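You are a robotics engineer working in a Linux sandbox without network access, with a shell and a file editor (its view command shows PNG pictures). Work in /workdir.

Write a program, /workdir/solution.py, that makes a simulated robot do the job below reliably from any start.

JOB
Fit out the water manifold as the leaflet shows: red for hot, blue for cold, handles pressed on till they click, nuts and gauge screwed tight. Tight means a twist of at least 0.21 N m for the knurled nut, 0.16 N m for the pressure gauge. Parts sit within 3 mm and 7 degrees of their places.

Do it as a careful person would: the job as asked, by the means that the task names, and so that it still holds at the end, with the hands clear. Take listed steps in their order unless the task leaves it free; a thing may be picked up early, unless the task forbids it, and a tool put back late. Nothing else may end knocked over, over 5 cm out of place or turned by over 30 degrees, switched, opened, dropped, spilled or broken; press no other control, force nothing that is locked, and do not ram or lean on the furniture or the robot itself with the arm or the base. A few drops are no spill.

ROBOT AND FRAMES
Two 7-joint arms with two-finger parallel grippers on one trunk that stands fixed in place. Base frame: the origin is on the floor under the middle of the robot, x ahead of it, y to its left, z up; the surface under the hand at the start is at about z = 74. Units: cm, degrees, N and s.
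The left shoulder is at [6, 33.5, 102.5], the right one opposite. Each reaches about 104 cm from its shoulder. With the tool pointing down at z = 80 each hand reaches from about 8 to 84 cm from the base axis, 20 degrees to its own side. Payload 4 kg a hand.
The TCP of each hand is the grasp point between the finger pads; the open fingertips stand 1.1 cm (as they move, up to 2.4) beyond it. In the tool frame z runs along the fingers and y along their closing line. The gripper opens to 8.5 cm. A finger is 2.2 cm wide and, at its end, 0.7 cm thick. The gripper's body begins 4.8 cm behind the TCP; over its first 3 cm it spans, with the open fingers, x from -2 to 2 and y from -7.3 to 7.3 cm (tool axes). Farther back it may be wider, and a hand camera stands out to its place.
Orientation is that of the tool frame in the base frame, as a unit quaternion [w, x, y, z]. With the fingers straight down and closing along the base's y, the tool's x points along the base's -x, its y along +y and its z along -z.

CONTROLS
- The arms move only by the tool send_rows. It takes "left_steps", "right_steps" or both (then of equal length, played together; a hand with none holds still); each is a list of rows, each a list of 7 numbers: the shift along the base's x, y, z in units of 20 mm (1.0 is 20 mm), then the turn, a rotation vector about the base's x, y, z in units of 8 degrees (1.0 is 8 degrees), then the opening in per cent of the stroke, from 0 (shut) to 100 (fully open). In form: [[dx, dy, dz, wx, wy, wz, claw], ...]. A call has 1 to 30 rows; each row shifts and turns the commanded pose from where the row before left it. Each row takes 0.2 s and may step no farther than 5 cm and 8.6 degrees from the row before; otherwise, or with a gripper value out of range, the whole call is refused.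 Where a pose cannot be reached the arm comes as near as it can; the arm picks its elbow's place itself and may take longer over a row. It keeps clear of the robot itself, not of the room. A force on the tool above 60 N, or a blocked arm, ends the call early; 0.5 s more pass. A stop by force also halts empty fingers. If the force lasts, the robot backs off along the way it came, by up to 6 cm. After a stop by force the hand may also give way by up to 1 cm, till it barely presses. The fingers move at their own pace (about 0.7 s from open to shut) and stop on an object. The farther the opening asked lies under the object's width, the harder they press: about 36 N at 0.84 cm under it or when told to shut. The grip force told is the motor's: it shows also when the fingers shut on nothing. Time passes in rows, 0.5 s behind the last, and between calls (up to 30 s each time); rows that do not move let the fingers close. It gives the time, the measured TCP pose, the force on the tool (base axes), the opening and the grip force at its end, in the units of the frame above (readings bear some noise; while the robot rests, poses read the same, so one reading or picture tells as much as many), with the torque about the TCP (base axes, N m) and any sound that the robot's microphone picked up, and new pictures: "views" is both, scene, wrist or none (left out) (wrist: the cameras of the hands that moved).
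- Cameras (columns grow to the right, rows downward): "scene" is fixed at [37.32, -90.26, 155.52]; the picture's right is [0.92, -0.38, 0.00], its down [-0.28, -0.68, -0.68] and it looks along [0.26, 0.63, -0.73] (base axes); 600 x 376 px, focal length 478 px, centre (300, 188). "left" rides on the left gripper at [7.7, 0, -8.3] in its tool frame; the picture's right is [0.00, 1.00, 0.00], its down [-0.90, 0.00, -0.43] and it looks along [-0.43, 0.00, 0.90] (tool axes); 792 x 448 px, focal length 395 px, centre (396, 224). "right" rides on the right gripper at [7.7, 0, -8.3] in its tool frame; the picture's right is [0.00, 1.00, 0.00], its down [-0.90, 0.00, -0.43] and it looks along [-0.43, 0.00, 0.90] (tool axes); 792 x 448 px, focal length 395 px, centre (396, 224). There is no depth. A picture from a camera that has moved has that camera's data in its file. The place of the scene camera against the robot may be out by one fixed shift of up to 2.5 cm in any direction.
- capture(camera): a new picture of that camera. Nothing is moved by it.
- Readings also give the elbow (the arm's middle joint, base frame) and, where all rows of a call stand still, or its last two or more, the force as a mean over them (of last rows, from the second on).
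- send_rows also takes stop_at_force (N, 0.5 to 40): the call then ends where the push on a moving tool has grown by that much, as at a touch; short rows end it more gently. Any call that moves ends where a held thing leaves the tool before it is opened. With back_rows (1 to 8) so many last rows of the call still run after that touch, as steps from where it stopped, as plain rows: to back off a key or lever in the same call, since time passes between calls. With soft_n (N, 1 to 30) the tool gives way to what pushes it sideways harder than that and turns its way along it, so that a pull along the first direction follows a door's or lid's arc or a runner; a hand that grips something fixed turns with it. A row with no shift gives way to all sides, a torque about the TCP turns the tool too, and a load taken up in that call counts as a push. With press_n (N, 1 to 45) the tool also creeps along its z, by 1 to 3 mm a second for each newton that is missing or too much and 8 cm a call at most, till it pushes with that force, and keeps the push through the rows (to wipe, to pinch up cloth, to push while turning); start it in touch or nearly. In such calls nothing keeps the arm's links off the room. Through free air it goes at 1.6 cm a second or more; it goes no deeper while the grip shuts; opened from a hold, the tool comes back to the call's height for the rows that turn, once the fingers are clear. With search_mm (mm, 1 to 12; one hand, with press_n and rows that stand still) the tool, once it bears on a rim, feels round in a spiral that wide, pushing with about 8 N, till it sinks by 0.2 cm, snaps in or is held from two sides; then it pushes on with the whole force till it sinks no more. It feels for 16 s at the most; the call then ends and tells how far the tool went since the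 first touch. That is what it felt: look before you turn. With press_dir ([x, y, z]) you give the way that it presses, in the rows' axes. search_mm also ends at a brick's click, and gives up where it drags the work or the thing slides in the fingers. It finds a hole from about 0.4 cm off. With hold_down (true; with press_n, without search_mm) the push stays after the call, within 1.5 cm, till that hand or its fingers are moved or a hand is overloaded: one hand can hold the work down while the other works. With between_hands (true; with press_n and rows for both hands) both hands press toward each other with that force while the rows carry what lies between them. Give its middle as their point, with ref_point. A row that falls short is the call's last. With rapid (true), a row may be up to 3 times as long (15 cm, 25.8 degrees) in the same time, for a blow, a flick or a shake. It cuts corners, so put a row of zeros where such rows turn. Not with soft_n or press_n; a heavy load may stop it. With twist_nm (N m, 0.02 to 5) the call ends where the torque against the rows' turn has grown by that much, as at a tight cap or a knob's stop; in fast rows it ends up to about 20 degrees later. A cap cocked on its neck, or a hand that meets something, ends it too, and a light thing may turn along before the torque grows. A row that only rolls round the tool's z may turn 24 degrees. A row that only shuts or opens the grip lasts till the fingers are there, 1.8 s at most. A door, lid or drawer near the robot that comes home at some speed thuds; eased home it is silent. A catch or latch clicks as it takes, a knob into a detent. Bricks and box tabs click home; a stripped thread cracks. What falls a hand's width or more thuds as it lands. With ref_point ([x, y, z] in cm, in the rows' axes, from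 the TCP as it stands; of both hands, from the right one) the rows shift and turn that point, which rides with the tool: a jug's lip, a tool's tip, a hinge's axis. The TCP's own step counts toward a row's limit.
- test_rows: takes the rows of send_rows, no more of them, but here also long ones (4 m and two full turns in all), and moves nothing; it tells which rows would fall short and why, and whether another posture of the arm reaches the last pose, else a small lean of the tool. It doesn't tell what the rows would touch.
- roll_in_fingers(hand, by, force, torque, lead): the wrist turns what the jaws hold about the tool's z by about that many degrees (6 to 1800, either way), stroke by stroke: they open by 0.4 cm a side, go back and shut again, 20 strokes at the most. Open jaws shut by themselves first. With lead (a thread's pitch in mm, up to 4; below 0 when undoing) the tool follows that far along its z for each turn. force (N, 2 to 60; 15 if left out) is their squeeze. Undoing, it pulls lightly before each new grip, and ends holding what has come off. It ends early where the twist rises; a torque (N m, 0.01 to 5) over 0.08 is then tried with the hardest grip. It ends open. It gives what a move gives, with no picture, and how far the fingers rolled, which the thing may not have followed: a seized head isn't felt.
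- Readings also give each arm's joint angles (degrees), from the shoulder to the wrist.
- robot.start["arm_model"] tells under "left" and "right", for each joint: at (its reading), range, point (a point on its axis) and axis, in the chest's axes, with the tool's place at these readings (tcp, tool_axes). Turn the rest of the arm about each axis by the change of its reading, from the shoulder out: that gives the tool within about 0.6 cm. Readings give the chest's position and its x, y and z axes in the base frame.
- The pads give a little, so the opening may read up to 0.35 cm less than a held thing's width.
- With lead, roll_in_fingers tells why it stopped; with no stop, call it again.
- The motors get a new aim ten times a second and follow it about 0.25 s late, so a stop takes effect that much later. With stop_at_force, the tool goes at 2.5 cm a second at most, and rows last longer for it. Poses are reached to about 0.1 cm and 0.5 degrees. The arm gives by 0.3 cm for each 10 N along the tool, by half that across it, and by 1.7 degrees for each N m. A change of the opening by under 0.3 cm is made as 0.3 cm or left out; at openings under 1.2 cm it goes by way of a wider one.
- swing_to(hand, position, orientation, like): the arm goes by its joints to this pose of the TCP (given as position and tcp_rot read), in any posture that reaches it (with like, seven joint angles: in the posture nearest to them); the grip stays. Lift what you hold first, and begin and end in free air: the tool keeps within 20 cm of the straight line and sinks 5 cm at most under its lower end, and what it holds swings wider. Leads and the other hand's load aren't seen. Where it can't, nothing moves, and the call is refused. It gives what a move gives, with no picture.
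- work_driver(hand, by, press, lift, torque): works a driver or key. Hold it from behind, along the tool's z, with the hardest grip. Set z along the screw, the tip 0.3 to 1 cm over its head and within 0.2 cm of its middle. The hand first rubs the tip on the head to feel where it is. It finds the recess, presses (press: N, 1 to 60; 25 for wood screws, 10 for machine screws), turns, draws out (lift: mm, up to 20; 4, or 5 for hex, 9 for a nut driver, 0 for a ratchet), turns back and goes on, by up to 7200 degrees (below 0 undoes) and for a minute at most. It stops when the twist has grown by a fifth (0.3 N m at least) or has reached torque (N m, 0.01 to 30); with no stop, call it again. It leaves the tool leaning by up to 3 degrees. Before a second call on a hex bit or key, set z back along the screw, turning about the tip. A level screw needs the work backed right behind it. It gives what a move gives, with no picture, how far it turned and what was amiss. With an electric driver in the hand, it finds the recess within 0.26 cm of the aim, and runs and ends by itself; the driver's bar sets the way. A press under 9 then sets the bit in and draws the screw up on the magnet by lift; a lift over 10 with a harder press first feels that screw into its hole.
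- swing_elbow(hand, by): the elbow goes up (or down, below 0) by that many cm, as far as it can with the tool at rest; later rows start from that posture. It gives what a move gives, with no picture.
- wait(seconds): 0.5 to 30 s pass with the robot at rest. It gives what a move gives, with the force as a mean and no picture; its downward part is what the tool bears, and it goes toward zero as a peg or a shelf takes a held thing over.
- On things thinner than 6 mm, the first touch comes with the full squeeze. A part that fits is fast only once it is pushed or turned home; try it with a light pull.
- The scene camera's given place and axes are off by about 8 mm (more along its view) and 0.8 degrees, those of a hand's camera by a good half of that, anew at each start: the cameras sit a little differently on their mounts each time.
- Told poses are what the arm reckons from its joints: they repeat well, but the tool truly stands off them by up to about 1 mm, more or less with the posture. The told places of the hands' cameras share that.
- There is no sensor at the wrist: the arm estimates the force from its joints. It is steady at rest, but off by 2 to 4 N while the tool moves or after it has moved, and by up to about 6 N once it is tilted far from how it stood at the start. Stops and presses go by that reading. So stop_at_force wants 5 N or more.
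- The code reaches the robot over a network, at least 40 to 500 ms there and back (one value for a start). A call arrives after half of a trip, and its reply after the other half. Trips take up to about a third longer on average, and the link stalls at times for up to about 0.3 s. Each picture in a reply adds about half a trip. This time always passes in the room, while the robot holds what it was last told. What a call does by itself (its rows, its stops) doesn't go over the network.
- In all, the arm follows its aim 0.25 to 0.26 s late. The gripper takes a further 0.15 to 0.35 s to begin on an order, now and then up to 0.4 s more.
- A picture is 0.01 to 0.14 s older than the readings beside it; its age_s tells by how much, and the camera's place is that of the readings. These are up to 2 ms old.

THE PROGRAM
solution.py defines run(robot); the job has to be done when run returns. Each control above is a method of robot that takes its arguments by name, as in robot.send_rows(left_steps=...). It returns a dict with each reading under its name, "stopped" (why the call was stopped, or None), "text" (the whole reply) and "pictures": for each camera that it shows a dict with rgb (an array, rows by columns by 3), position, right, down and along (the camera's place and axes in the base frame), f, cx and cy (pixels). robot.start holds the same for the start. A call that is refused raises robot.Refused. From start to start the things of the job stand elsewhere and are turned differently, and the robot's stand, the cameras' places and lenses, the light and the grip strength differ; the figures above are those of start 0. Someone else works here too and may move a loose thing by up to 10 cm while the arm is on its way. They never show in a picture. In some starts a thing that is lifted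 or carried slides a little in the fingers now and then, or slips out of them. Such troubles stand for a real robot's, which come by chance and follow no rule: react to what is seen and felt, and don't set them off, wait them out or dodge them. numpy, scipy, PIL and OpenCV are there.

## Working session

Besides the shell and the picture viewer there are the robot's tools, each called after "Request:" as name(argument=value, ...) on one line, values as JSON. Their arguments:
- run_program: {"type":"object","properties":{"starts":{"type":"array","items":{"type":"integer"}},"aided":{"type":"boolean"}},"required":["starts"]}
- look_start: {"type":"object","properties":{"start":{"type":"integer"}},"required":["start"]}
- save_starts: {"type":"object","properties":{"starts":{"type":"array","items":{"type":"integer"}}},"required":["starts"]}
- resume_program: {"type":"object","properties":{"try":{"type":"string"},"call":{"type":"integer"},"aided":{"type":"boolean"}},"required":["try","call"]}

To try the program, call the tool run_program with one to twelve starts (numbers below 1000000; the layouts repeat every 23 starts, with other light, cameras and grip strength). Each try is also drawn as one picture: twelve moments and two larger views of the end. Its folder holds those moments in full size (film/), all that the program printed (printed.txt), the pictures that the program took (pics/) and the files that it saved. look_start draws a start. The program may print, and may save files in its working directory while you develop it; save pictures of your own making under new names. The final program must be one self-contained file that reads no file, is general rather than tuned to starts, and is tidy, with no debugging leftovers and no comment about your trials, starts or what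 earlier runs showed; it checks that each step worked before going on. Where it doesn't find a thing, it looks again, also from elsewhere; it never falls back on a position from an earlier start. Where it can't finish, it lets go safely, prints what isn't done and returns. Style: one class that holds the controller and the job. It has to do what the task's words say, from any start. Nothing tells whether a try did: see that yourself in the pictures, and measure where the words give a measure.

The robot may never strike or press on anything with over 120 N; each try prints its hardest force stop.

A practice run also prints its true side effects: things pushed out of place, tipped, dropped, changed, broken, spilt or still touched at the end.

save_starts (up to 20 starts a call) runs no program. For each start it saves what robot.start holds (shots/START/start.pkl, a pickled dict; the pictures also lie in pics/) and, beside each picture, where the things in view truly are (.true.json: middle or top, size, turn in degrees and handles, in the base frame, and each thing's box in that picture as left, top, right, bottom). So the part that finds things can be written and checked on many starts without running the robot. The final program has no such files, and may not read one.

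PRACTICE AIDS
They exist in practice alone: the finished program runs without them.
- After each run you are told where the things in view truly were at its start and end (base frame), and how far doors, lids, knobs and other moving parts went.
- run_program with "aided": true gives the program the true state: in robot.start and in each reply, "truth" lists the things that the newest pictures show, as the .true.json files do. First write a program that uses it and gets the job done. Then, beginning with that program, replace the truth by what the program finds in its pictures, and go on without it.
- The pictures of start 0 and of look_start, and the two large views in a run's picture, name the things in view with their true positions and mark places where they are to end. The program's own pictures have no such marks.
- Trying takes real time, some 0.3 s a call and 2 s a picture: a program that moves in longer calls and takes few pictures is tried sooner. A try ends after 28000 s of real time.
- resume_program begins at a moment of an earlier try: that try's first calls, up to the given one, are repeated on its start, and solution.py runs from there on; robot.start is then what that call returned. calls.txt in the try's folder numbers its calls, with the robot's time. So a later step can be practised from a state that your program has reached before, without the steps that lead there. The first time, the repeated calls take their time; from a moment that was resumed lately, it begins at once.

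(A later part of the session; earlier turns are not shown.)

```bash
cd /workdir; wc -l dev/main.py; sed -n 1,420p dev/main.py
```

```text
1451 dev/main.py
"""Fits out the water manifold as its leaflet shows, with the right arm and its camera.

Lengths are in cm and angles in degrees. A tool pose is a TCP position, a yaw and a pitch: the
fingers always close along a level line, and a positive pitch turns the camera underneath.
"""
from collections import Counter
from functools import lru_cache
from itertools import islice, product
from types import SimpleNamespace as Record

import cv2
import numpy as np
from scipy.spatial.transform import Rotation

UP = np.array([0.0, 0.0, 1.0])
TABLE = 74.0
SHOULDER = np.array([6.0, -33.5, 102.5])
UPPER_ARM, FOREARM, WRIST_TO_TCP = 42.1, 31.4, 30.95
EASY_POSTURE = [-9.0, 15.0, 0.0, 90.0, 0.0, 75.0, 0.0]
CAMERA_PLACE = np.array([7.7, 0.0, -8.27])
CAMERA_AXES = np.array([[0.0, -0.9029, -0.4298], [1.0, 0.0, 0.0], [0.0, -0.4298, 0.9029]])

HIDDEN, GREEN, RED, BLUE, WARM, GREY, WHITE, DARK = range(8)

# The map of the work area.
CELL = 0.25
MAP_X, MAP_Y = np.meshgrid(np.arange(15, 115, CELL), np.arange(-75, 45, CELL), indexing="ij")

# The manifold's frame: origin on the table between the outlets, x to the header, y along it.
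BRANCHES = (10.8, 4.2, -4.2, -10.8)
BOARD_TOP, OUTLET_TOP, STEM_TOP = 1.8, 6.45, 6.87
STEM_X, PORT_X = 5.82, 10.53


def turn(axis, degrees):
    """The rotation matrix about the axis "x", "y" or "z"."""
    cos, sin = np.cos(np.radians(degrees)), np.sin(np.radians(degrees))
    return np.array({"x": [[1, 0, 0], [0, cos, -sin], [0, sin, cos]], "y": [[cos, 0, sin], [0, 1, 0], [-sin, 0, cos]],
                     "z": [[cos, -sin, 0], [sin, cos, 0], [0, 0, 1]]}[axis])


@lru_cache(maxsize=4096)
def tool_axes(yaw, pitch):
    return turn("z", yaw) @ turn("y", -pitch) @ np.diag([-1.0, 1.0, -1.0])


def wrap(degrees):
    return (degrees + 180) % 360 - 180


def azimuth(vector):
    return np.degrees(np.arctan2(vector[1], vector[0]))


def quaternion(axes):
    return np.roll(Rotation.from_matrix(axes).as_quat(), 1).tolist()


def tip_length(width):
    """How far the fingertips stand beyond the TCP at this opening."""
    return np.interp(width, [0, 2.5, 4, 5.1, 6.5, 7.5, 8.5], [2.4, 2.35, 2.22, 2.05, 1.75, 1.47, 1.1])


def box(x0, x1, y0, y1, z0, z1):
    return np.array([(x, y, z) for x in (x0, x1) for y in (y0, y1) for z in (z0, z1)], float)


def rounded_box(x, y, z0, z1, bevel):
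    return np.vstack([box(a - x, x - a, b - y, y - b, z0 + c, z1 - c) for a, b, c in bevel * (1 - np.eye(3))])


def circle(radius, z, x=0.0, y=0.0, count=32):
    angle = np.arange(count) * 2 * np.pi / count
    return np.stack([x + radius * np.cos(angle), y + radius * np.sin(angle), np.full(count, z)], 1)


def cylinder(radius, z0, z1, x=0.0, y=0.0):
    return np.vstack([circle(radius, z0, x, y), circle(radius, z1, x, y)])


def rectangle(x0, x1, y0, y1, z):
    return np.array([(x0, y0, z), (x1, y0, z), (x1, y1, z), (x0, y1, z)], float)


def finger_boxes(width):
    """Both fingers as boxes in the tool frame, from the tips back to the knuckles."""
    half, tip = width / 2, float(tip_length(width))
    boxes = []
    for side in (1, -1):
        for x, y0, y1, z0, z1 in ((1.1, half, half + 0.7, tip - 0.8, tip),
                                  (1.1, half, half + 1.35, tip - 3.8, tip - 0.8),
                                  (1.4, half + 0.3, half + 2.4, tip - 4.4, tip - 3.4),
                                  (2.0, half + 0.1, half + 1.5, -5.0, tip - 3.9),
                                  (1.4, half + 0.5, half + 3.3, -5.0, tip - 4.3),
                                  (2.0, 0.0, 5.6 + half * 0.4, -9.5, -4.8)):
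            boxes.append((-x, x, side * y0, side * y1, z0, z1))
    return boxes


def surface_points(boxes, spacing):
    points = []
    for bounds in boxes:
        ticks = [np.linspace(a, b, int(abs(b - a) / spacing) + 2) for a, b in zip(bounds[::2], bounds[1::2])]
        grid = np.stack(np.meshgrid(*ticks, indexing="ij"), 3)
        shell = np.ones(grid.shape[:3], bool)
        shell[1:-1, 1:-1, 1:-1] = False
        points.append(grid[shell])
    return np.vstack(points)


@lru_cache(maxsize=None)
def hand_points(*widths):
    """Points on the hand at these openings, in the tool frame: those of the pads, and all the rest."""
    fingers = [finger_boxes(width) for width in widths]
    pads = [bounds for boxes in fingers for bounds in boxes if bounds[1] < 1.2]
    links = [bounds for bounds in fingers[-1] if bounds[1] > 1.2]
    body = [(-3.8, 3.8, -3.8, 3.8, -18, -9.5), (-5.5, -3, -2, 2, -12.6, -8.5), (3, 10, -3, 3, -12, -8.6),
            (3.5, 8, -4.5, 4.5, -18, -13.5)]
    return surface_points(pads, 0.45), np.vstack([surface_points(links, 1.0), surface_points(body, 1.5),
                                                  surface_points([(-4.8, 4.8, -4.8, 4.8, -37, -18)], 3.0)])


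def posture(place, yaw, pitch, longest=72.6):
    """With the elbow up: the yaw as the wrist has to count it, and how strained the arm is (inf: no way)."""
    axes = tool_axes(yaw, pitch)
    span = place - WRIST_TO_TCP * axes[:, 2] - SHOULDER
    length, bearing = np.linalg.norm(span), azimuth(span)
    if not 27 < length < longest or abs(bearing) > 80:
        return yaw, np.inf
    droop = np.arccos((length ** 2 + FOREARM ** 2 - UPPER_ARM ** 2) / (2 * length * FOREARM))
    forearm = turn("z", bearing) @ turn("y", np.degrees(droop - np.arcsin(span[2] / length)))[:, 0]
    x, y, z = forearm @ axes
    bend, roll = np.degrees(np.arccos(np.clip(z, -1, 1))), np.degrees(np.arctan2(y, x))
    strain = max(0, length - 69) / 3 + max(0, bend - 95) / 15 + max(0, 30 - bend) / 10 + (roll / 120) ** 4
    yaw = 180 + bearing + roll + wrap(yaw - 180 - bearing - roll)
    return yaw, strain if 14 < bend < 114 and abs(roll) < 158 else np.inf


def manifold_boxes():
    """The manifold as boxes in its own frame."""
    boxes = [(-3.5, 13.5, -15, 15, 0, BOARD_TOP), (9.1, 11.9, -15.9, 15.9, 2.4, 5.1), (9.4, 11.6, -1.1, 1.1, 4, OUTLET_TOP)]
    for y in BRANCHES:
        boxes += [(0, 10, y - 0.9, y + 0.9, 2, 4.6), (4.5, 7.1, y - 1.2, y + 1.2, 2, 5.0),
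                  (5.1, 6.5, y - 0.7, y + 0.7, 5, STEM_TOP), (-1.25, 1.25, y - 1.25, y + 1.25, 2, OUTLET_TOP)]
    return boxes + [(8.3, 12.7, y - 0.6, y + 0.6, 1.8, 5.7) for y in (7.5, -7.5)]


def painted_boxes():
    """The manifold's own red and blue bits: collars, supply pipes and labels."""
    return [(x0, x1, side * y0, side * y1, z0, z1) for side in (1, -1) for x0, x1, y0, y1, z0, z1 in
            ((8.2, 12.8, 6.8, 8.2, 1.8, 5.8), (9.6, 11.4, 14, 16.2, 2.8, 4.8), (-3.2, -2, 6.1, 8.9, 1.8, 1.8))]


def manifold_rims():
    """The manifold's sharp level edges: first those that are easy to tell apart, then the rest."""
    bold = [rectangle(-3.5, 13.5, -15, 15, BOARD_TOP), rectangle(-3.2, -2.03, 6.14, 8.91, BOARD_TOP),
            rectangle(-3.2, -2.03, -8.91, -6.14, BOARD_TOP)]
    fine = [circle(radius, OUTLET_TOP, PORT_X) for radius in (1.05, 0.7)]
    for y in BRANCHES:
        fine += [circle(1.21, OUTLET_TOP, 0, y), circle(0.83, OUTLET_TOP, 0, y),
                 rectangle(STEM_X - 0.42, STEM_X + 0.42, y - 0.25, y + 0.25, STEM_TOP)]
    return [(rim, 1) for rim in bold], [(rim, 1) for rim in fine]


def rings(z, *radii):
    return [(circle(radius, z), np.sign(z)) for radius in radii]


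# Each thing about its middle, z up as fitted: its convex solids, and its rims with the side that
# they face. "shade" is how far its edges are told by brightness as well as by colour, "rests" are the
# leans from upright at which it can lie on a level top, "area" is what it covers in a picture (cm2).
SHAPES = {
    "slab": Record(solids=[box(*manifold_boxes()[0])], rims=[], shade=0.0),
    "board": Record(solids=[], rims=manifold_rims()[0], shade=0.3),
    "manifold": Record(solids=[], rims=sum(manifold_rims(), []), shade=0.3),
    "handle": Record(solids=[box(-2.2, 2.2, -0.5, 0.5, 0.05, 1.25), box(-0.95, 0.95, -0.8, 0.8, -1.25, 0.05)],
                     rims=[], shade=0.05, rests=(103, 0, 180), area=(2.5, 14)),
    "gauge": Record(solids=[cylinder(2.5, 0.3, 2.3), cylinder(0.8, -0.9, 0.3), cylinder(0.62, -2.3, -0.9)],
                    rims=rings(2.3, 2.25), shade=0.3, rests=(0, 52, 90, 180), area=(7, 36)),
    "pipe": Record(solids=[cylinder(0.8, -3.5, 3.5)], rims=[], shade=0.05, rests=(0, 90), area=(1.5, 18)),
    "ferrule": Record(solids=[cylinder(1.09, -0.5, 0.5)], rims=rings(0.5, 0.85) + rings(-0.5, 0.85),
                      shade=0.2, rests=(0, 90), area=(1.2, 7.5)),
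    "nut": Record(solids=[cylinder(1.58, -1.2, 1.2)], rims=rings(1.2, 0.86) + rings(-1.2, 1.25),
                  shade=0.4, rests=(0, 90, 180), area=(3, 17)),
}
COLOURS = {"red": (RED,), "blue": (BLUE,), "brass": (WARM,), "plain": (GREY, WHITE, DARK)}
KINDS = {"red": ("handle", "pipe"), "blue": ("handle", "pipe"), "brass": ("ferrule",), "plain": ("nut", "gauge")}
RACK_FLOOR, RACK_TOP, CLUTTER_TOP = 0.6, 3.0, 6.5

# How each part is handled. "grip": the height on it that the pads take, "depth": how far the tips
# reach past that, "slant": the most that the tool may lean from its axis when it is fitted, "seat":
# its middle's height once put on, "entry": how far above that it first meets its mate, "leeway": how
# far short of its seat it is surely on, "screw": how far it then goes down its thread, "twist": the
# torque to tighten it with (N m).
PARTS = {
    "handle": Record(grip=0.65, depth=0.5, slant=0, seat=7.3, entry=0.82, leeway=0.05, screw=0, twist=0),
    "gauge": Record(grip=1.3, depth=1.0, slant=45, seat=8.2, entry=0.55, leeway=0.42, screw=0.5, twist=0.4),
    "pipe": Record(grip=2.2, depth=1.2, slant=50, seat=8.2, entry=1.75, leeway=0.9, screw=0, twist=0),
    "ferrule": Record(grip=0.15, depth=0.5, slant=50, seat=7.0, entry=5.2, leeway=0.9, screw=0, twist=0),
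    "nut": Record(grip=0.5, depth=0.7, slant=50, seat=7.2, entry=5.7, leeway=0.6, screw=0.5, twist=0.45),
}
THREAD_PITCH = 0.165

# Scores of a find: worth a try if there is no better one, good enough, beyond doubt.
LIKELY, SURE, CERTAIN = 0.52, 0.66, 0.78

# Ever tighter ways to take a part: the room kept round the pads and round the rest of the hand,
# and how much wider than the part the fingers open.
SQUEEZES = (Record(pads=0.5, body=0.75, play=1.6, cost=0.0), Record(pads=0.25, body=0.5, play=0.9, cost=1.5),
            Record(pads=0.0, body=0.25, play=0.6, cost=5.0))
PITCHES = (0, -4, -8, -12, -16, -24, -32, -39, -45, -50, -54, -58, 8, 16, 24, 32, 39, 45)


def placed(thing, points):
    """Points of a thing's own frame in the base frame."""
    return thing.centre + points @ thing.axes.T


def corners(part):
    return placed(part, np.vstack(SHAPES[part.kind].solids))


def lean(part):
    return np.degrees(np.arccos(np.clip(part.axes[2, 2], -1, 1)))


def visible_solids(part):
    """A part's solids as they show: a handle is rounded, an upright nut mirrors the table, a pipe stands in a hole."""
    if part.kind == "handle":
        return [rounded_box(2.2, 0.5, 0.05, 1.25, 0.17), rounded_box(0.9, 0.77, -1.25, 0.1, 0.05)]
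    if part.kind == "nut" and abs(part.axes[2, 2]) > 0.9:
        return [cylinder(1.48, 1.1, 1.2) * np.sign(part.axes[2, 2])]
    if part.kind == "pipe" and abs(part.axes[2, 2]) > 0.9:
        return [cylinder(0.8, -1.3, 3.5) * np.sign(part.axes[2, 2])]
    return SHAPES[part.kind].solids


def posed(part, **changes):
    return Record(**{**vars(part), **changes})


def resting(part, height):
    """The part moved up or down till it rests at this height."""
    return posed(part, centre=part.centre + UP * (height - corners(part)[:, 2].min()))


def disc(radius):
    return cv2.getStructuringElement(cv2.MORPH_ELLIPSE, (2 * round(radius / CELL) + 1,) * 2)


def widened(layer, radius):
    """A layer of the map with all that stands out on it grown by a radius."""
    return cv2.dilate(layer.astype(np.float32), disc(radius)).astype(layer.dtype)


def opened(cells, radius):
    """Cells of the map, less those patches and strips that a disc does not fit in."""
    return cv2.morphologyEx(cells.astype(np.uint8), cv2.MORPH_OPEN, disc(radius)) > 0


def cell_of(points):
    """The map's cells under some points, as an index."""
    row = np.clip(np.round((points[..., 0] - MAP_X[0, 0]) / CELL), 0, MAP_X.shape[0] - 1)
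    column = np.clip(np.round((points[..., 1] - MAP_Y[0, 0]) / CELL), 0, MAP_X.shape[1] - 1)
    return row.astype(int), column.astype(int)


def upper_hull(x, y):
    """The indices of the points that a string stretched over them touches."""
    kept = []
    for index in range(len(x)):
        while len(kept) > 1 and ((y[index] - y[kept[-2]]) * (x[kept[-1]] - x[kept[-2]])
                                 >= (y[kept[-1]] - y[kept[-2]]) * (x[index] - x[kept[-2]]) - 1e-6):
            kept.pop()
        kept.append(index)
    return np.array(kept)


def footprint(points):
    """The map's cells under a convex solid."""
    mask = np.zeros(MAP_X.shape, np.uint8)
    ManifoldFitter.paint(mask, ((points[:, :2] - [MAP_X[0, 0], MAP_Y[0, 0]]) / CELL)[:, ::-1], 1)
    return mask > 0


class ManifoldFitter:
    """The right arm's controller and the job that it does."""

    def __init__(self, robot):
        self.robot = robot
        self.reading = robot.start
        self.claw = 100.0
        self.mount = Record(place=CAMERA_PLACE.copy(), axes=CAMERA_AXES.copy())
        self.table_chroma = None
        self.manifold = None
        self.table = self.board = self.covered = self.rack = self.clutter = np.zeros(MAP_X.shape, bool)
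        self.solid_heights = np.full(MAP_X.shape, TABLE, np.float32)
        self.loose, self.fitted, self.open_sites, self.misses = [], [], [], []
        self.held = None
        self.heard = ""

    # ---------------------------------------------------------------- moving

    @property
    def tcp(self):
        return np.array(self.reading["right_position"], float)

    @property
    def axes(self):
        return Rotation.from_quat(np.roll(self.reading["right_tcp_rot"], -1)).as_matrix()

    @property
    def width(self):
        return self.reading["right_grip_width"]

    @property
    def yaw(self):
        """The tool's yaw, counted through whole turns as the wrist has to."""
        rough = 180 + azimuth(self.tcp - WRIST_TO_TCP * self.axes[:, 2] - SHOULDER) + self.reading["right_joint angles"][6]
        return rough + wrap(azimuth(self.axes[:, 1]) - 90 - rough)

    @property
    def pitch(self):
        return np.degrees(np.arctan2(-self.axes[2, 0], -self.axes[2, 2]))

    @property
    def pose(self):
        return self.tcp, self.yaw, self.pitch

    def rows_along(self, path, stride=4.5, sweep=8.0):
        """Rows that lead from where the tool stands through a list of (place, yaw, pitch)."""
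        rows, place, axes, yaw, pitch = [], self.tcp, self.axes, self.yaw, self.pitch
        for goal, goal_yaw, goal_pitch in path:
            count = int(max(np.linalg.norm(goal - place) / stride,
                            np.hypot(goal_yaw - yaw, goal_pitch - pitch) / (0.9 * sweep))) + 1
            shift = (goal - place) / count
            for share in np.arange(1, count + 1) / count:
                following = tool_axes(yaw + share * (goal_yaw - yaw), pitch + share * (goal_pitch - pitch))
                swing = Rotation.from_matrix(following @ axes.T).as_rotvec(degrees=True)
                pieces = int(np.linalg.norm(swing) / sweep) + 1
                rows += [[*(shift / pieces / 2).tolist(), *(swing / pieces / 8).tolist(), self.claw]] * pieces
                axes = following
            place, yaw, pitch = goal, goal_yaw, goal_pitch
        return rows

    def still(self, count):
        return [[0.0] * 6 + [self.claw]] * count

    def play(self, rows, views="none", **options):
        """Sends rows; returns why they were stopped, or None."""
        for first in range(0, len(rows), 30):
            self.reading = self.robot.send_rows(right_steps=rows[first:first + 30],
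                                                views=views if first + 30 >= len(rows) else "none", **options)
            self.heard += str(self.reading.get("heard", ""))
            if any("out of reach" in key for key in self.reading):
                return "out of reach"
            if self.reading["stopped"]:
                return self.reading["stopped"]
        return None

    def move(self, path, stride=4.5, **options):
        """A move through free air; raises if it doesn't get through."""
        stopped = self.play(self.rows_along(path, stride), **options)
        if stopped:
            raise RuntimeError(stopped)

    def settle_at(self, pose, tolerance=0.05):
        """Comes to rest exactly at a pose nearby."""
        for _ in range(3):
            stopped = self.play(self.rows_along([pose], 2.5) + self.still(2))
            if stopped:
                raise RuntimeError(stopped)
            if np.linalg.norm(self.tcp - pose[0]) < tolerance:
                break

    def lower(self, pose, force, stride=0.3):
        """Goes down to a pose; returns whether it touched something on the way."""
        stopped = self.play(self.rows_along([pose], stride), stop_at_force=force)
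        if stopped and ("left the tool" in stopped or "out of reach" in stopped):
            raise RuntimeError(stopped)
        return bool(stopped)

    def press(self, force, **options):
        """Pushes straight down, then eases off."""
        for push, rows, extras in ((force, 6, options), (4, 4, {})):
            stopped = self.play(self.still(rows), press_n=push, press_dir=[0, 0, -1], **extras)
            if stopped and "left the tool" in stopped:
                raise RuntimeError(stopped)

    def rise_to(self, height):
        """Goes straight up, as far as the arm can."""
        if self.tcp[2] < height:
            self.play(self.rows_along([(np.r_[self.tcp[:2], height], self.yaw, self.pitch)], 2.5))

    def set_opening(self, width):
        self.claw = float(np.clip(width / 0.0852, 0, 100))
        self.play(self.still(1))

    def route(self, goal, width=None):
        """A path from here to just over a goal that keeps the hand and its load over everything."""
        points = np.vstack(hand_points(round(self.width, 1), round(self.width if width is None else width, 1)))
        if self.held:
            points = np.vstack([points[::2], corners(self.held)])
        heights = widened(self.heights(), 1.0)
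        start = self.pose
        middle = (start[0] + goal[0]) / 2 - SHOULDER
        middle[:2] *= np.clip(np.linalg.norm(middle[:2]), 42, 52) / np.linalg.norm(middle[:2])
        middle += SHOULDER
        best = (np.inf, None)
        for detour, vias in enumerate(([], [(goal[0], *start[1:])], [(start[0], *goal[1:])],
                                       [(middle, *start[1:]), (middle, *goal[1:])],
                                       [(middle, start[1], 0.0), (middle, goal[1], 0.0)])):
            stations = np.array([np.r_[place, yaw, pitch] for place, yaw, pitch in (start, *vias, goal)])
            steps = np.diff(stations, axis=0)
            ends = np.r_[0, np.cumsum(np.hypot(np.linalg.norm(steps[:, :2], axis=1),
                                               np.linalg.norm(steps[:, 3:], axis=1) / 3) + 0.01)]
            along = np.union1d(np.arange(0, ends[-1], 1.0), ends)
            poses = np.stack([np.interp(along, ends, column) for column in stations.T], 1)
            for pose in poses:
                spread = points @ tool_axes(*pose[3:]).T
```

```bash
cd /workdir; sed -n 420,830p dev/main.py
```

```text
                spread = points @ tool_axes(*pose[3:]).T
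                pose[2] = (heights[cell_of(pose[:3] + spread)] - spread[:, 2]).max() + 1.2
            poses[0, 2], poses[-1, 2] = max(poses[0, 2], start[0][2]), max(poses[-1, 2], goal[0][2])
            kept = upper_hull(along, poses[:, 2])
            poses[:, 2] = np.interp(along, along[kept], poses[kept, 2])
            strains = [posture(pose[:3], *pose[3:], longest=73.4)[1] for pose in poses[::2]]
            cost = 100 * np.isinf(strains).sum() + detour + poses[:, 2].max() / 4
            if cost < best[0]:
                kept = np.union1d(kept, np.searchsorted(along, ends))
                best = (cost, [(pose[:3], *pose[3:]) for pose in poses[kept]])
            if best[0] < detour + 1 + (TABLE + 16) / 4:
                break
        return best[1]

    def travel(self, goal, width=None, **options):
        """Rises, then goes to just over a goal, with the fingers opening to a width on the way."""
        path = self.route(goal, width)
        if path[0][0][2] > self.tcp[2] + 0.3:
            self.move(path[:1], stride=2.5)
        joints = self.reading["right_joint angles"]
        if abs(joints[0]) > 100:
            self.take_easy_posture()
            path = self.route(goal, width)
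        elif abs(joints[2]) > 25:
            self.reading = self.robot.swing_elbow(hand="right", by=30)
        if width is not None:
            self.claw = float(np.clip(width / 0.0852, 0, 100))
        stopped = self.play(self.rows_along(path[1:]) + self.still(2), **options)
        if stopped:
            raise RuntimeError(stopped)

    def take_easy_posture(self):
        """Swings the arm, high over the table, to where its elbow is up and its wrist is not twisted."""
        self.rise_to(TABLE + 26)
        self.reading = self.robot.swing_to(hand="right", position=[45.0, -40.0, 106.0],
                                           orientation=quaternion(tool_axes(180, 0)), like=EASY_POSTURE)

    def park_left_arm(self):
        self.reading = self.robot.swing_to(hand="left", position=[32.0, 55.0, 108.0],
                                           orientation=quaternion(tool_axes(0, 0)))

    # ---------------------------------------------------------------- pictures

    def look(self, path=()):
        """Goes along a path, lets the arm settle and takes a picture."""
        self.play(self.rows_along(path) + self.still(2), views="wrist")
        return self.view()

    def view(self):
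        """The hand camera's picture of the newest reply, or a fresh one."""
        pictures = self.reading.get("pictures") or self.robot.capture(camera="right")["pictures"]
        return self.make_view(pictures["right"], self.tcp, self.width)

    def make_view(self, picture, tcp, width):
        told = np.stack([picture["right"], picture["down"], picture["along"]], 1)
        view = Record(tcp=tcp, tool=told @ CAMERA_AXES.T, focal=picture["f"], colours=None, masks={},
                      middle=np.array([picture["cx"], picture["cy"]], float),
                      tone=np.log(cv2.GaussianBlur(picture["rgb"].astype(np.float32), (0, 0), 0.7) + 15))
        view.open = np.ones(view.tone.shape[:2], np.uint8)
        for bounds in finger_boxes(width):
            self.paint(view.open, self.project(view, tcp + box(*bounds) @ view.tool.T), 0)
        view.open = cv2.erode(view.open, np.ones((7, 7), np.uint8), borderValue=0)
        return view

    def camera(self, view):
        return view.tcp + view.tool @ self.mount.place, view.tool @ self.mount.axes

    def project(self, view, points):
        eye, axes = self.camera(view)
        seen = (points - eye) @ axes
        return view.middle + view.focal * seen[..., :2] / np.maximum(seen[..., 2:], 0.5)

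    @staticmethod
    def paint(image, pixels, value):
        """Fills the convex hull of some pixels."""
        corners = np.round(np.clip(pixels, -1e5, 1e5) * 16).astype(np.int32)
        cv2.fillConvexPoly(image, cv2.convexHull(corners), value, shift=4)

    @staticmethod
    def sample(image, pixels):
        """The image's values at these pixels, 0 outside it."""
        u, v = np.round(pixels[..., 0]).astype(int), np.round(pixels[..., 1]).astype(int)
        inside = (u >= 0) & (u < image.shape[1]) & (v >= 0) & (v < image.shape[0])
        return image[v * inside, u * inside] * inside

    @staticmethod
    def chroma(view):
        tone = cv2.GaussianBlur(view.tone, (0, 0), 0.8)
        return tone[..., 0] - tone[..., 1], tone[..., 2] - tone[..., 1], tone.mean(2)

    def learn_table_colour(self, views):
        """The table's green is the commonest greenish chroma; all colours are judged against it."""
        counts = 0
        for view in views:
            red, blue, _ = self.chroma(view)
            greenish = (view.open > 0) & (red + blue < -0.12)
            counts = counts + np.histogram2d(red[greenish], blue[greenish], 100, [[-0.5, 0.5], [-0.8, 0.2]])[0]
        peak = np.unravel_index(cv2.GaussianBlur(counts, (0, 0), 1.5).argmax(), counts.shape)
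        self.table_chroma = np.array([-0.495, -0.795]) + 0.01 * np.array(peak)

    def colours(self, view):
        """Sorts a picture's pixels into colour classes."""
        if view.colours is None:
            red, blue, light = self.chroma(view)
            table, level = self.table_chroma, np.median(light)
            for span in (0.09, 0.05, 0.04):
                near = (np.hypot(red - table[0], blue - table[1]) < span) & (view.open > 0)
                if near.mean() > 0.03:
                    table, level = (np.median(red[near]), np.median(blue[near])), np.median(light[near])
            red, blue, light = red - table[0], blue - table[1], light - level
            view.light = light
            view.colours = np.select(
                [view.open == 0,
                 (red > 0.42) & (blue > -0.12 - 0.1 * red),
                 (blue - red > 0.25) & (blue > 0.24),
                 (red - blue > 0.22) & (red > 0.12),
                 (np.abs(red - 0.01) < 0.075) & (np.abs(blue - 0.01) < 0.075) & (light < 0.35) & (light > -0.85),
                 light < -0.45,
                 light > 0.22],
                [HIDDEN, RED, BLUE, WARM, GREEN, DARK, WHITE], GREY).astype(np.uint8)
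        return view.colours

    def plan_view(self, views, height):
        """For each colour class, in how many pictures each cell of the map shows it at this height."""
        cells = np.stack([MAP_X, MAP_Y, np.full(MAP_X.shape, TABLE + height)], 2)
        seen = np.stack([self.sample(self.colours(view), self.project(view, cells)) for view in views])
        return np.stack([(seen == colour).sum(0) for colour in range(8)]).astype(np.float32)

    # ---------------------------------------------------------------- fitting shapes to pictures

    def outline(self, view, thing):
        """Points along a thing's edges that the picture should show, with their pixels and normals."""
        shape, eye = SHAPES[thing.kind], self.camera(view)[0]
        loops, hulls = [], []
        for solid in visible_solids(thing):
            points = placed(thing, solid)
            pixels = self.project(view, points).astype(np.float32)
            order = cv2.convexHull(pixels, returnPoints=False).ravel()
            loops.append(points[order])
            hulls.append(pixels[order])
        for rim, side in shape.rims:
            points = placed(thing, rim)
            sight = eye - points.mean(0)
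            if side * sight @ thing.axes[:, 2] > 0.25 * np.linalg.norm(sight):
                loops.append(points)
        found = []
        for index, loop in enumerate(loops):
            loop = np.vstack([loop, loop[:1]])
            steps = np.diff(self.project(view, loop), axis=0)
            lengths = np.linalg.norm(steps, axis=1) + 1e-9
            ends = np.cumsum(lengths)
            count = int(np.clip(ends[-1] / 3, 10, 60 if len(loop) > 5 else 160))
            along = (np.arange(count) + 0.5) / count * ends[-1]
            edge = np.searchsorted(ends, along)
            points = loop[edge + 1] + ((ends[edge] - along) / lengths[edge])[:, None] * (loop[edge] - loop[edge + 1])
            pixels = self.project(view, points)
            shown = self.sample(view.open, pixels) > 0
            if getattr(thing, "level", False):
                shown &= self.in_sight(points, eye)
            for other, hull in enumerate(hulls):
                if other != index and index < len(hulls):
                    shown &= [cv2.pointPolygonTest(hull, tuple(pixel), True) < -1 for pixel in pixels]
            normals = steps[edge][:, ::-1] * [1, -1] / lengths[edge, None]
            found.append(np.hstack([points, pixels, normals])[shown])
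        found = np.vstack(found)
        return found[:, :3], found[:, 3:5], found[:, 5:]

    def in_sight(self, points, eye, heights=None):
        """Which of some points nothing on a height map, else no fixed thing, hides from an eye."""
        ways = (eye - points) / np.linalg.norm(eye - points, axis=1, keepdims=True)
        sight = points[:, None] + np.r_[0.75:10:0.5, 10:30:2][:, None] * ways[:, None]
        return (sight[..., 2] > (self.solid_heights if heights is None else heights)[cell_of(sight)]).all(1)

    @staticmethod
    def nearest_edges(view, pixels, normals, reach, shade):
        """How far along each normal the clearest edge within reach lies, and how clear it is."""
        step = max(0.25, reach / 24)
        span = int(np.ceil(0.5 / step))
        count = int(reach / step) + 2 + span
        line = np.arange(-count, count + 1) * step
        spots = (pixels[:, None] + line[None, :, None] * normals[:, None]).astype(np.float32)
        tones = cv2.remap(view.tone, spots[..., 0], spots[..., 1], cv2.INTER_CUBIC, borderMode=cv2.BORDER_REPLICATE)
        slope = (tones[:, 2 * span:] - tones[:, :-2 * span]) / (2 * span * step)
        grey = slope.mean(2, keepdims=True)
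        contrast = np.sqrt(((slope - grey) ** 2).sum(2) + (shade * grey[..., 0]) ** 2)
        line = line[span:-span]
        peaks = (contrast[:, 1:-1] >= contrast[:, :-2]) & (contrast[:, 1:-1] > contrast[:, 2:])
        best = (peaks * contrast[:, 1:-1] * np.exp(-0.5 * (line[1:-1] / reach) ** 2)).argmax(1)
        each = np.arange(len(best))
        before, at, after = (contrast[each, best + k] for k in range(3))
        offsets = line[best + 1] + step * np.clip(0.5 * (before - after) / (before - 2 * at + after - 1e-9), -1, 1)
        return offsets, at * peaks[each, best]

    def fit(self, thing, views, spread, reaches, frame=None, calibrate=False):
        """Moves a thing till its edges lie on those in the pictures.

        spread: how far it may be off, in cm along and degrees about the frame's axes (else the base's).
        reaches: how far from its edges to look, in cm, round by round. With calibrate, the camera's
        seat on the hand is corrected too.
        """
        frame = np.eye(3) if frame is None else frame
        spread = np.r_[spread[:3], np.radians(spread[3:]), [0.4] * 3, [0.008] * 3][:12 if calibrate else 6]
        moved = np.zeros(len(spread))
        for reach in reaches:
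            matrix, vector = np.diag(spread ** -2), -moved / spread ** 2
            for view in views:
                points, pixels, normals = self.outline(view, thing)
                if len(points) < 6:
                    continue
                eye, axes = self.camera(view)
                seen = (points - eye) @ axes
                pixel_reach = max(1.5, reach * view.focal / np.median(seen[:, 2]))
                offsets, contrast = self.nearest_edges(view, pixels, normals, pixel_reach, SHAPES[thing.kind].shade)
                pull = np.c_[normals, -(normals * seen[:, :2]).sum(1) / seen[:, 2]] * view.focal / seen[:, 2:]
                outward = pull @ axes.T
                slopes = np.hstack([outward @ frame, np.cross(points - thing.centre, outward) @ frame,
                                    -outward @ view.tool, -np.cross(seen, pull)])[:, :len(spread)]
                weights = np.clip(contrast / 0.03, 0, 1) / (1 + (offsets / (0.4 * pixel_reach)) ** 2)
                matrix += slopes.T @ (slopes * weights[:, None])
                vector += slopes.T @ (offsets * weights)
            step = np.linalg.solve(matrix, vector)
            moved += step
            thing.centre = thing.centre + frame @ step[:3]
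            thing.axes = Rotation.from_rotvec(frame @ step[3:6]).as_matrix() @ thing.axes
            if calibrate:
                self.mount.place = self.mount.place + step[6:9]
                self.mount.axes = self.mount.axes @ Rotation.from_rotvec(step[9:]).as_matrix()
        return thing

    def edge_support(self, thing, view):
        """The share of a thing's edges that the picture bears out."""
        points, pixels, normals = self.outline(view, thing)
        if len(points) < 6:
            return 0.0
        slack = max(1.2, 0.07 * view.focal / np.linalg.norm(thing.centre - self.camera(view)[0]))
        offsets, contrast = self.nearest_edges(view, pixels, normals, 2.5 * slack, SHAPES[thing.kind].shade)
        return np.mean((np.abs(offsets) < slack) * np.clip(contrast / 0.025 - 0.6, 0, 1))

    # ---------------------------------------------------------------- finding parts

    def ray(self, view, pixels, height):
        """Where the lines of sight through these pixels come to a height."""
        eye, axes = self.camera(view)
        rays = np.c_[(pixels - view.middle) / view.focal, np.ones(len(pixels))] @ axes.T
        return eye + rays * (height - eye[2]) / np.minimum(rays[:, 2:], -0.05)

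    def mask(self, view, colour):
        """The pixels of a colour, small holes filled, less the manifold's own and the fitted parts'."""
        if colour not in view.masks:
            mask = np.isin(self.colours(view), COLOURS[colour]).astype(np.uint8)
            known = np.zeros_like(mask)
            own = {"brass": manifold_boxes(), "plain": []}.get(colour, painted_boxes())
            for solid in [placed(self.manifold, box(*bounds)) for bounds in own] + [corners(p) for p in self.fitted]:
                self.paint(known, self.project(view, solid), 1)
            mask &= 1 - cv2.dilate(known, np.ones((5, 5), np.uint8))
            mask = cv2.morphologyEx(mask, cv2.MORPH_OPEN, np.ones((1, 1) if colour == "brass" else (3, 3), np.uint8))
            mask = cv2.morphologyEx(mask, cv2.MORPH_CLOSE, np.ones((3, 3), np.uint8))
            contours = cv2.findContours(mask, cv2.RETR_LIST, cv2.CHAIN_APPROX_NONE)[0]
            small = [contour for contour in contours if cv2.contourArea(contour) < 0.02 * mask.size]
            for contour in small:
                cv2.drawContours(mask, [contour], 0, 1, -1)
            view.masks[colour] = mask
        return view.masks[colour]

    def blobs(self, view, colour):
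        """Patches of a colour on the table that may be parts."""
        eye = self.camera(view)[0]
        count, labels, stats, middles = cv2.connectedComponentsWithStats(self.mask(view, colour))
        for label in np.flatnonzero(stats[1:, cv2.CC_STAT_AREA] > 60) + 1:
            spot = self.ray(view, middles[label][None], TABLE + 1.5)[0]
            distance, depth = np.linalg.norm(spot - eye), (spot - eye) @ self.camera(view)[1][:, 2]
            area = stats[label, cv2.CC_STAT_AREA] * (depth / view.focal) ** 2 * depth / distance
            kinds = [kind for kind in KINDS[colour] if SHAPES[kind].area[0] < area < SHAPES[kind].area[1]]
            if kinds and self.table[cell_of(spot)] and distance < 55:
                pixels = np.argwhere(labels == label)[:, ::-1]
                cut = (cv2.dilate((labels == label).astype(np.uint8), np.ones((5, 5))) > view.open).any()
                yield Record(view=view, colour=colour, kinds=kinds, pixels=pixels[::len(pixels) // 60 + 1],
                             rank=distance ** 2 / (eye[2] - TABLE) + 30 * cut)

    def views_of(self, point, views, most=4):
        """The best pictures of a point: near, steep and with nothing fixed in the way."""
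        ranked = []
        for index, view in enumerate(views):
            eye = self.camera(view)[0]
            distance = np.linalg.norm(eye - point)
            around = point + np.vstack([circle(1.0, 0, count=8), 0.5 * UP])
            seen = self.in_sight(around, eye)
            if seen.sum() > 2 and self.sample(view.open, self.project(view, around)).all():
                ranked.append((distance ** 2 / (eye[2] - point[2]) * (4 - 3 * seen.mean()), index))
        return [views[index] for _, index in sorted(ranked)[:most]]

    def overlap(self, part, view):
        """How well a part's silhouette and the patch of its colour cover each other."""
        eye = self.camera(view)[0]
        scale = view.focal / np.linalg.norm(part.centre - eye)
        solids = [self.project(view, placed(part, solid)) for solid in visible_solids(part)]
        low = np.maximum(np.vstack(solids).min(0) - 0.6 * scale, 0).astype(int)
        high = np.maximum(np.vstack(solids).max(0) + 0.6 * scale, 0).astype(int)
        window = np.s_[low[1]:high[1], low[0]:high[0]]
        seen = self.mask(view, part.colour)[window]
        if seen.size == 0:
            return 0.0
        if part.kind == "gauge":
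            seen = seen | self.mask(view, "brass")[window]
        drawn = np.zeros_like(seen)
        for pixels in solids:
            self.paint(drawn, pixels - low, 1)
        near = cv2.dilate(drawn, np.ones((int(1.2 * scale) | 1,) * 2, np.uint8))
        return (drawn & seen).sum() / max((drawn & view.open[window] | seen & near).sum(), 1)

    def judge(self, part, views):
        """Scores a part's pose from 0 to 1 by the pictures that agree with it best."""
        marks = sorted((0.5 * self.edge_support(part, view) + 0.5 * self.overlap(part, view) for view in views), reverse=True)
        part.score = float(np.average(marks[:3], weights=(3, 2, 1)[:len(marks)])) if marks else 0.0
        return part

    def likeness(self, part, views):
        """How far a would-be gauge shows its white face or brass stem, and a would-be nut its bright steel."""
        if part.kind not in ("gauge", "nut"):
            return 1.0
        shares = []
        for view in views:
            colours, sight = self.colours(view), self.camera(view)[0] - part.centre
            facing = sight @ part.axes[:, 2] / np.linalg.norm(sight)
            if part.kind == "nut":
                image, points = view.light > -0.2, circle(1.3, 1.2 * np.sign(facing) if abs(facing) > 0.5 else 0)
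            elif facing > 0.5:
                image, points = view.light > 0.4, circle(1.6, 2.3)
            else:
                image, points = colours == WARM, circle(0.3, -1.7)
            shares.append(self.sample(image, self.project(view, placed(part, points))).mean())
        return min(1.0, 0.3 + np.mean(sorted(shares)[-2:])) * (1.08 if part.kind == "gauge" else 1.0)

    def explain(self, blob, views):
        """The part, and the pose of it, that best accounts for a blob in all the pictures."""
        heights = TABLE + np.arange(0.5, 9, 0.25)
        middle = blob.pixels.mean(0)[None]
        others = [view for view in self.views_of(self.ray(blob.view, middle, TABLE + 3)[0], views, 6)
                  if view is not blob.view]
        agreement = [sum(self.sample(self.mask(view, blob.colour),
                                     self.project(view, self.ray(blob.view, blob.pixels, height))).mean()
                         for view in others) - 0.01 * height for height in heights]
        centre = self.ray(blob.view, middle, heights[np.argmax(np.convolve(agreement - np.min(agreement),
                                                                           [1, 2, 3, 2, 1], "same"))])[0]
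        views = [blob.view] + [view for view in self.views_of(centre, views) if view is not blob.view][:3]

        def guesses(kind, tilt, floor=None):
            """The two likeliest poses with this lean that differ clearly, and how well they cover the blob."""
            poses = []
            for yaw in range(0, 360 if tilt % 180 else 180 if kind == "handle" else 1, 15):
                part = Record(kind=kind, colour=blob.colour, centre=centre, axes=turn("z", yaw) @ turn("x", tilt),
                              level=floor is not None)
                if part.level:
                    part = resting(part, floor)
                    bulk = placed(part, visible_solids(part)[0].mean(0) * (0.3 if kind == "handle" else 1))
                    part.centre = part.centre + self.ray(blob.view, middle, bulk[2])[0] - bulk
                poses.append((np.mean([self.overlap(part, view) for view in views[:3]]), yaw, part))
            best = max(poses)
            others = [pose for pose in poses if abs(wrap(pose[1] - best[1])) > 100 and pose[0] > 0.8 * best[0]]
            return [pose[::2] for pose in [best, *sorted(others)[-1:]] if pose[0] > 0.25]

        def scored(part, handicap):
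            part.score = self.judge(part, views).score * self.likeness(part, views) - handicap
            return part

        found = []
        floor = TABLE + (BOARD_TOP if self.board[cell_of(centre)] else 0)
        racked = self.rack[cell_of(centre)] or not self.rack.any()
        for kind in blob.kinds:
            for order, tilt in enumerate(SHAPES[kind].rests):
                for _, part in guesses(kind, tilt, floor + RACK_FLOOR * (kind == "pipe" and tilt == 0 and racked)):
                    self.fit(part, views, (0.5, 0.5, 1e-3, 1e-3, 1e-3, 10), (0.6, 0.4, 0.3, 0.2, 0.12, 0.1))
                    found.append(scored(part, 0.04 * (order > 0)))
        propped = self.solid_heights[cell_of(centre + circle(2.5, 0))].max() > TABLE + 1
        if len(views) > 1 and propped and max([part.score for part in found], default=0) < SURE:
            for kind in blob.kinds:
                tries = [guess for tilt in (20, 45, 70, 90, 110, 135, 160) for guess in guesses(kind, tilt)]
                for _, part in sorted(tries, key=lambda guess: -guess[0])[:4]:
                    self.fit(part, views, (1, 1, 1, 20, 20, 20), (0.7, 0.5, 0.4, 0.3, 0.2, 0.15, 0.1, 0.1))
                    if corners(part)[:, 2].min() > TABLE - 0.3:
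                        found.append(scored(part, 0.1))
        return max(found, key=lambda part: part.score, default=Record(kind=None, colour=blob.colour, centre=centre, score=0.0))

    def detect(self, views):
        """What the pictures show on the table besides the known loose parts, likeliest first."""
        found, tried = [], []
        blobs = [blob for view in views for colour in COLOURS for blob in self.blobs(view, colour)]
        for blob in sorted(blobs, key=lambda blob: (blob.colour == "plain", blob.rank)):
            middle = blob.pixels.mean(0)
            spot = self.ray(blob.view, middle[None], TABLE + 1.5)[0]
            settled = self.loose + [part for part in found if part.score > CERTAIN]
            hulls = [cv2.convexHull(self.project(blob.view, corners(part)).astype(np.float32))
                     for part in settled if blob.colour in (part.colour, "plain") or part.kind == "gauge"]
            if (all(cv2.pointPolygonTest(hull, tuple(middle), True) < -2 for hull in hulls)
                    and sum(colour == blob.colour and np.linalg.norm(spot - other) < 2.5 for colour, other in tried) < 3):
                tried.append((blob.colour, spot))
                found.append(self.explain(blob, views))
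        kept = []
        for part in sorted(found, key=lambda part: -part.score):
            if all(np.linalg.norm(part.centre - other.centre) > (2.6 if other.kind == "gauge" else 1.5)
                   for other in self.loose + kept):
                kept.append(part)
        return kept

    # ---------------------------------------------------------------- the scene

    def survey(self):
        """Pictures of the whole work area, straight down from above."""
        views = []
        for reach, bearing in ((38, -20), (58, -18), (76, -16), (76, 3), (76, 24), (58, 32), (56, 6), (36, 30)):
            eye = SHOULDER + turn("z", bearing) @ [reach, 0, 7.5]
```

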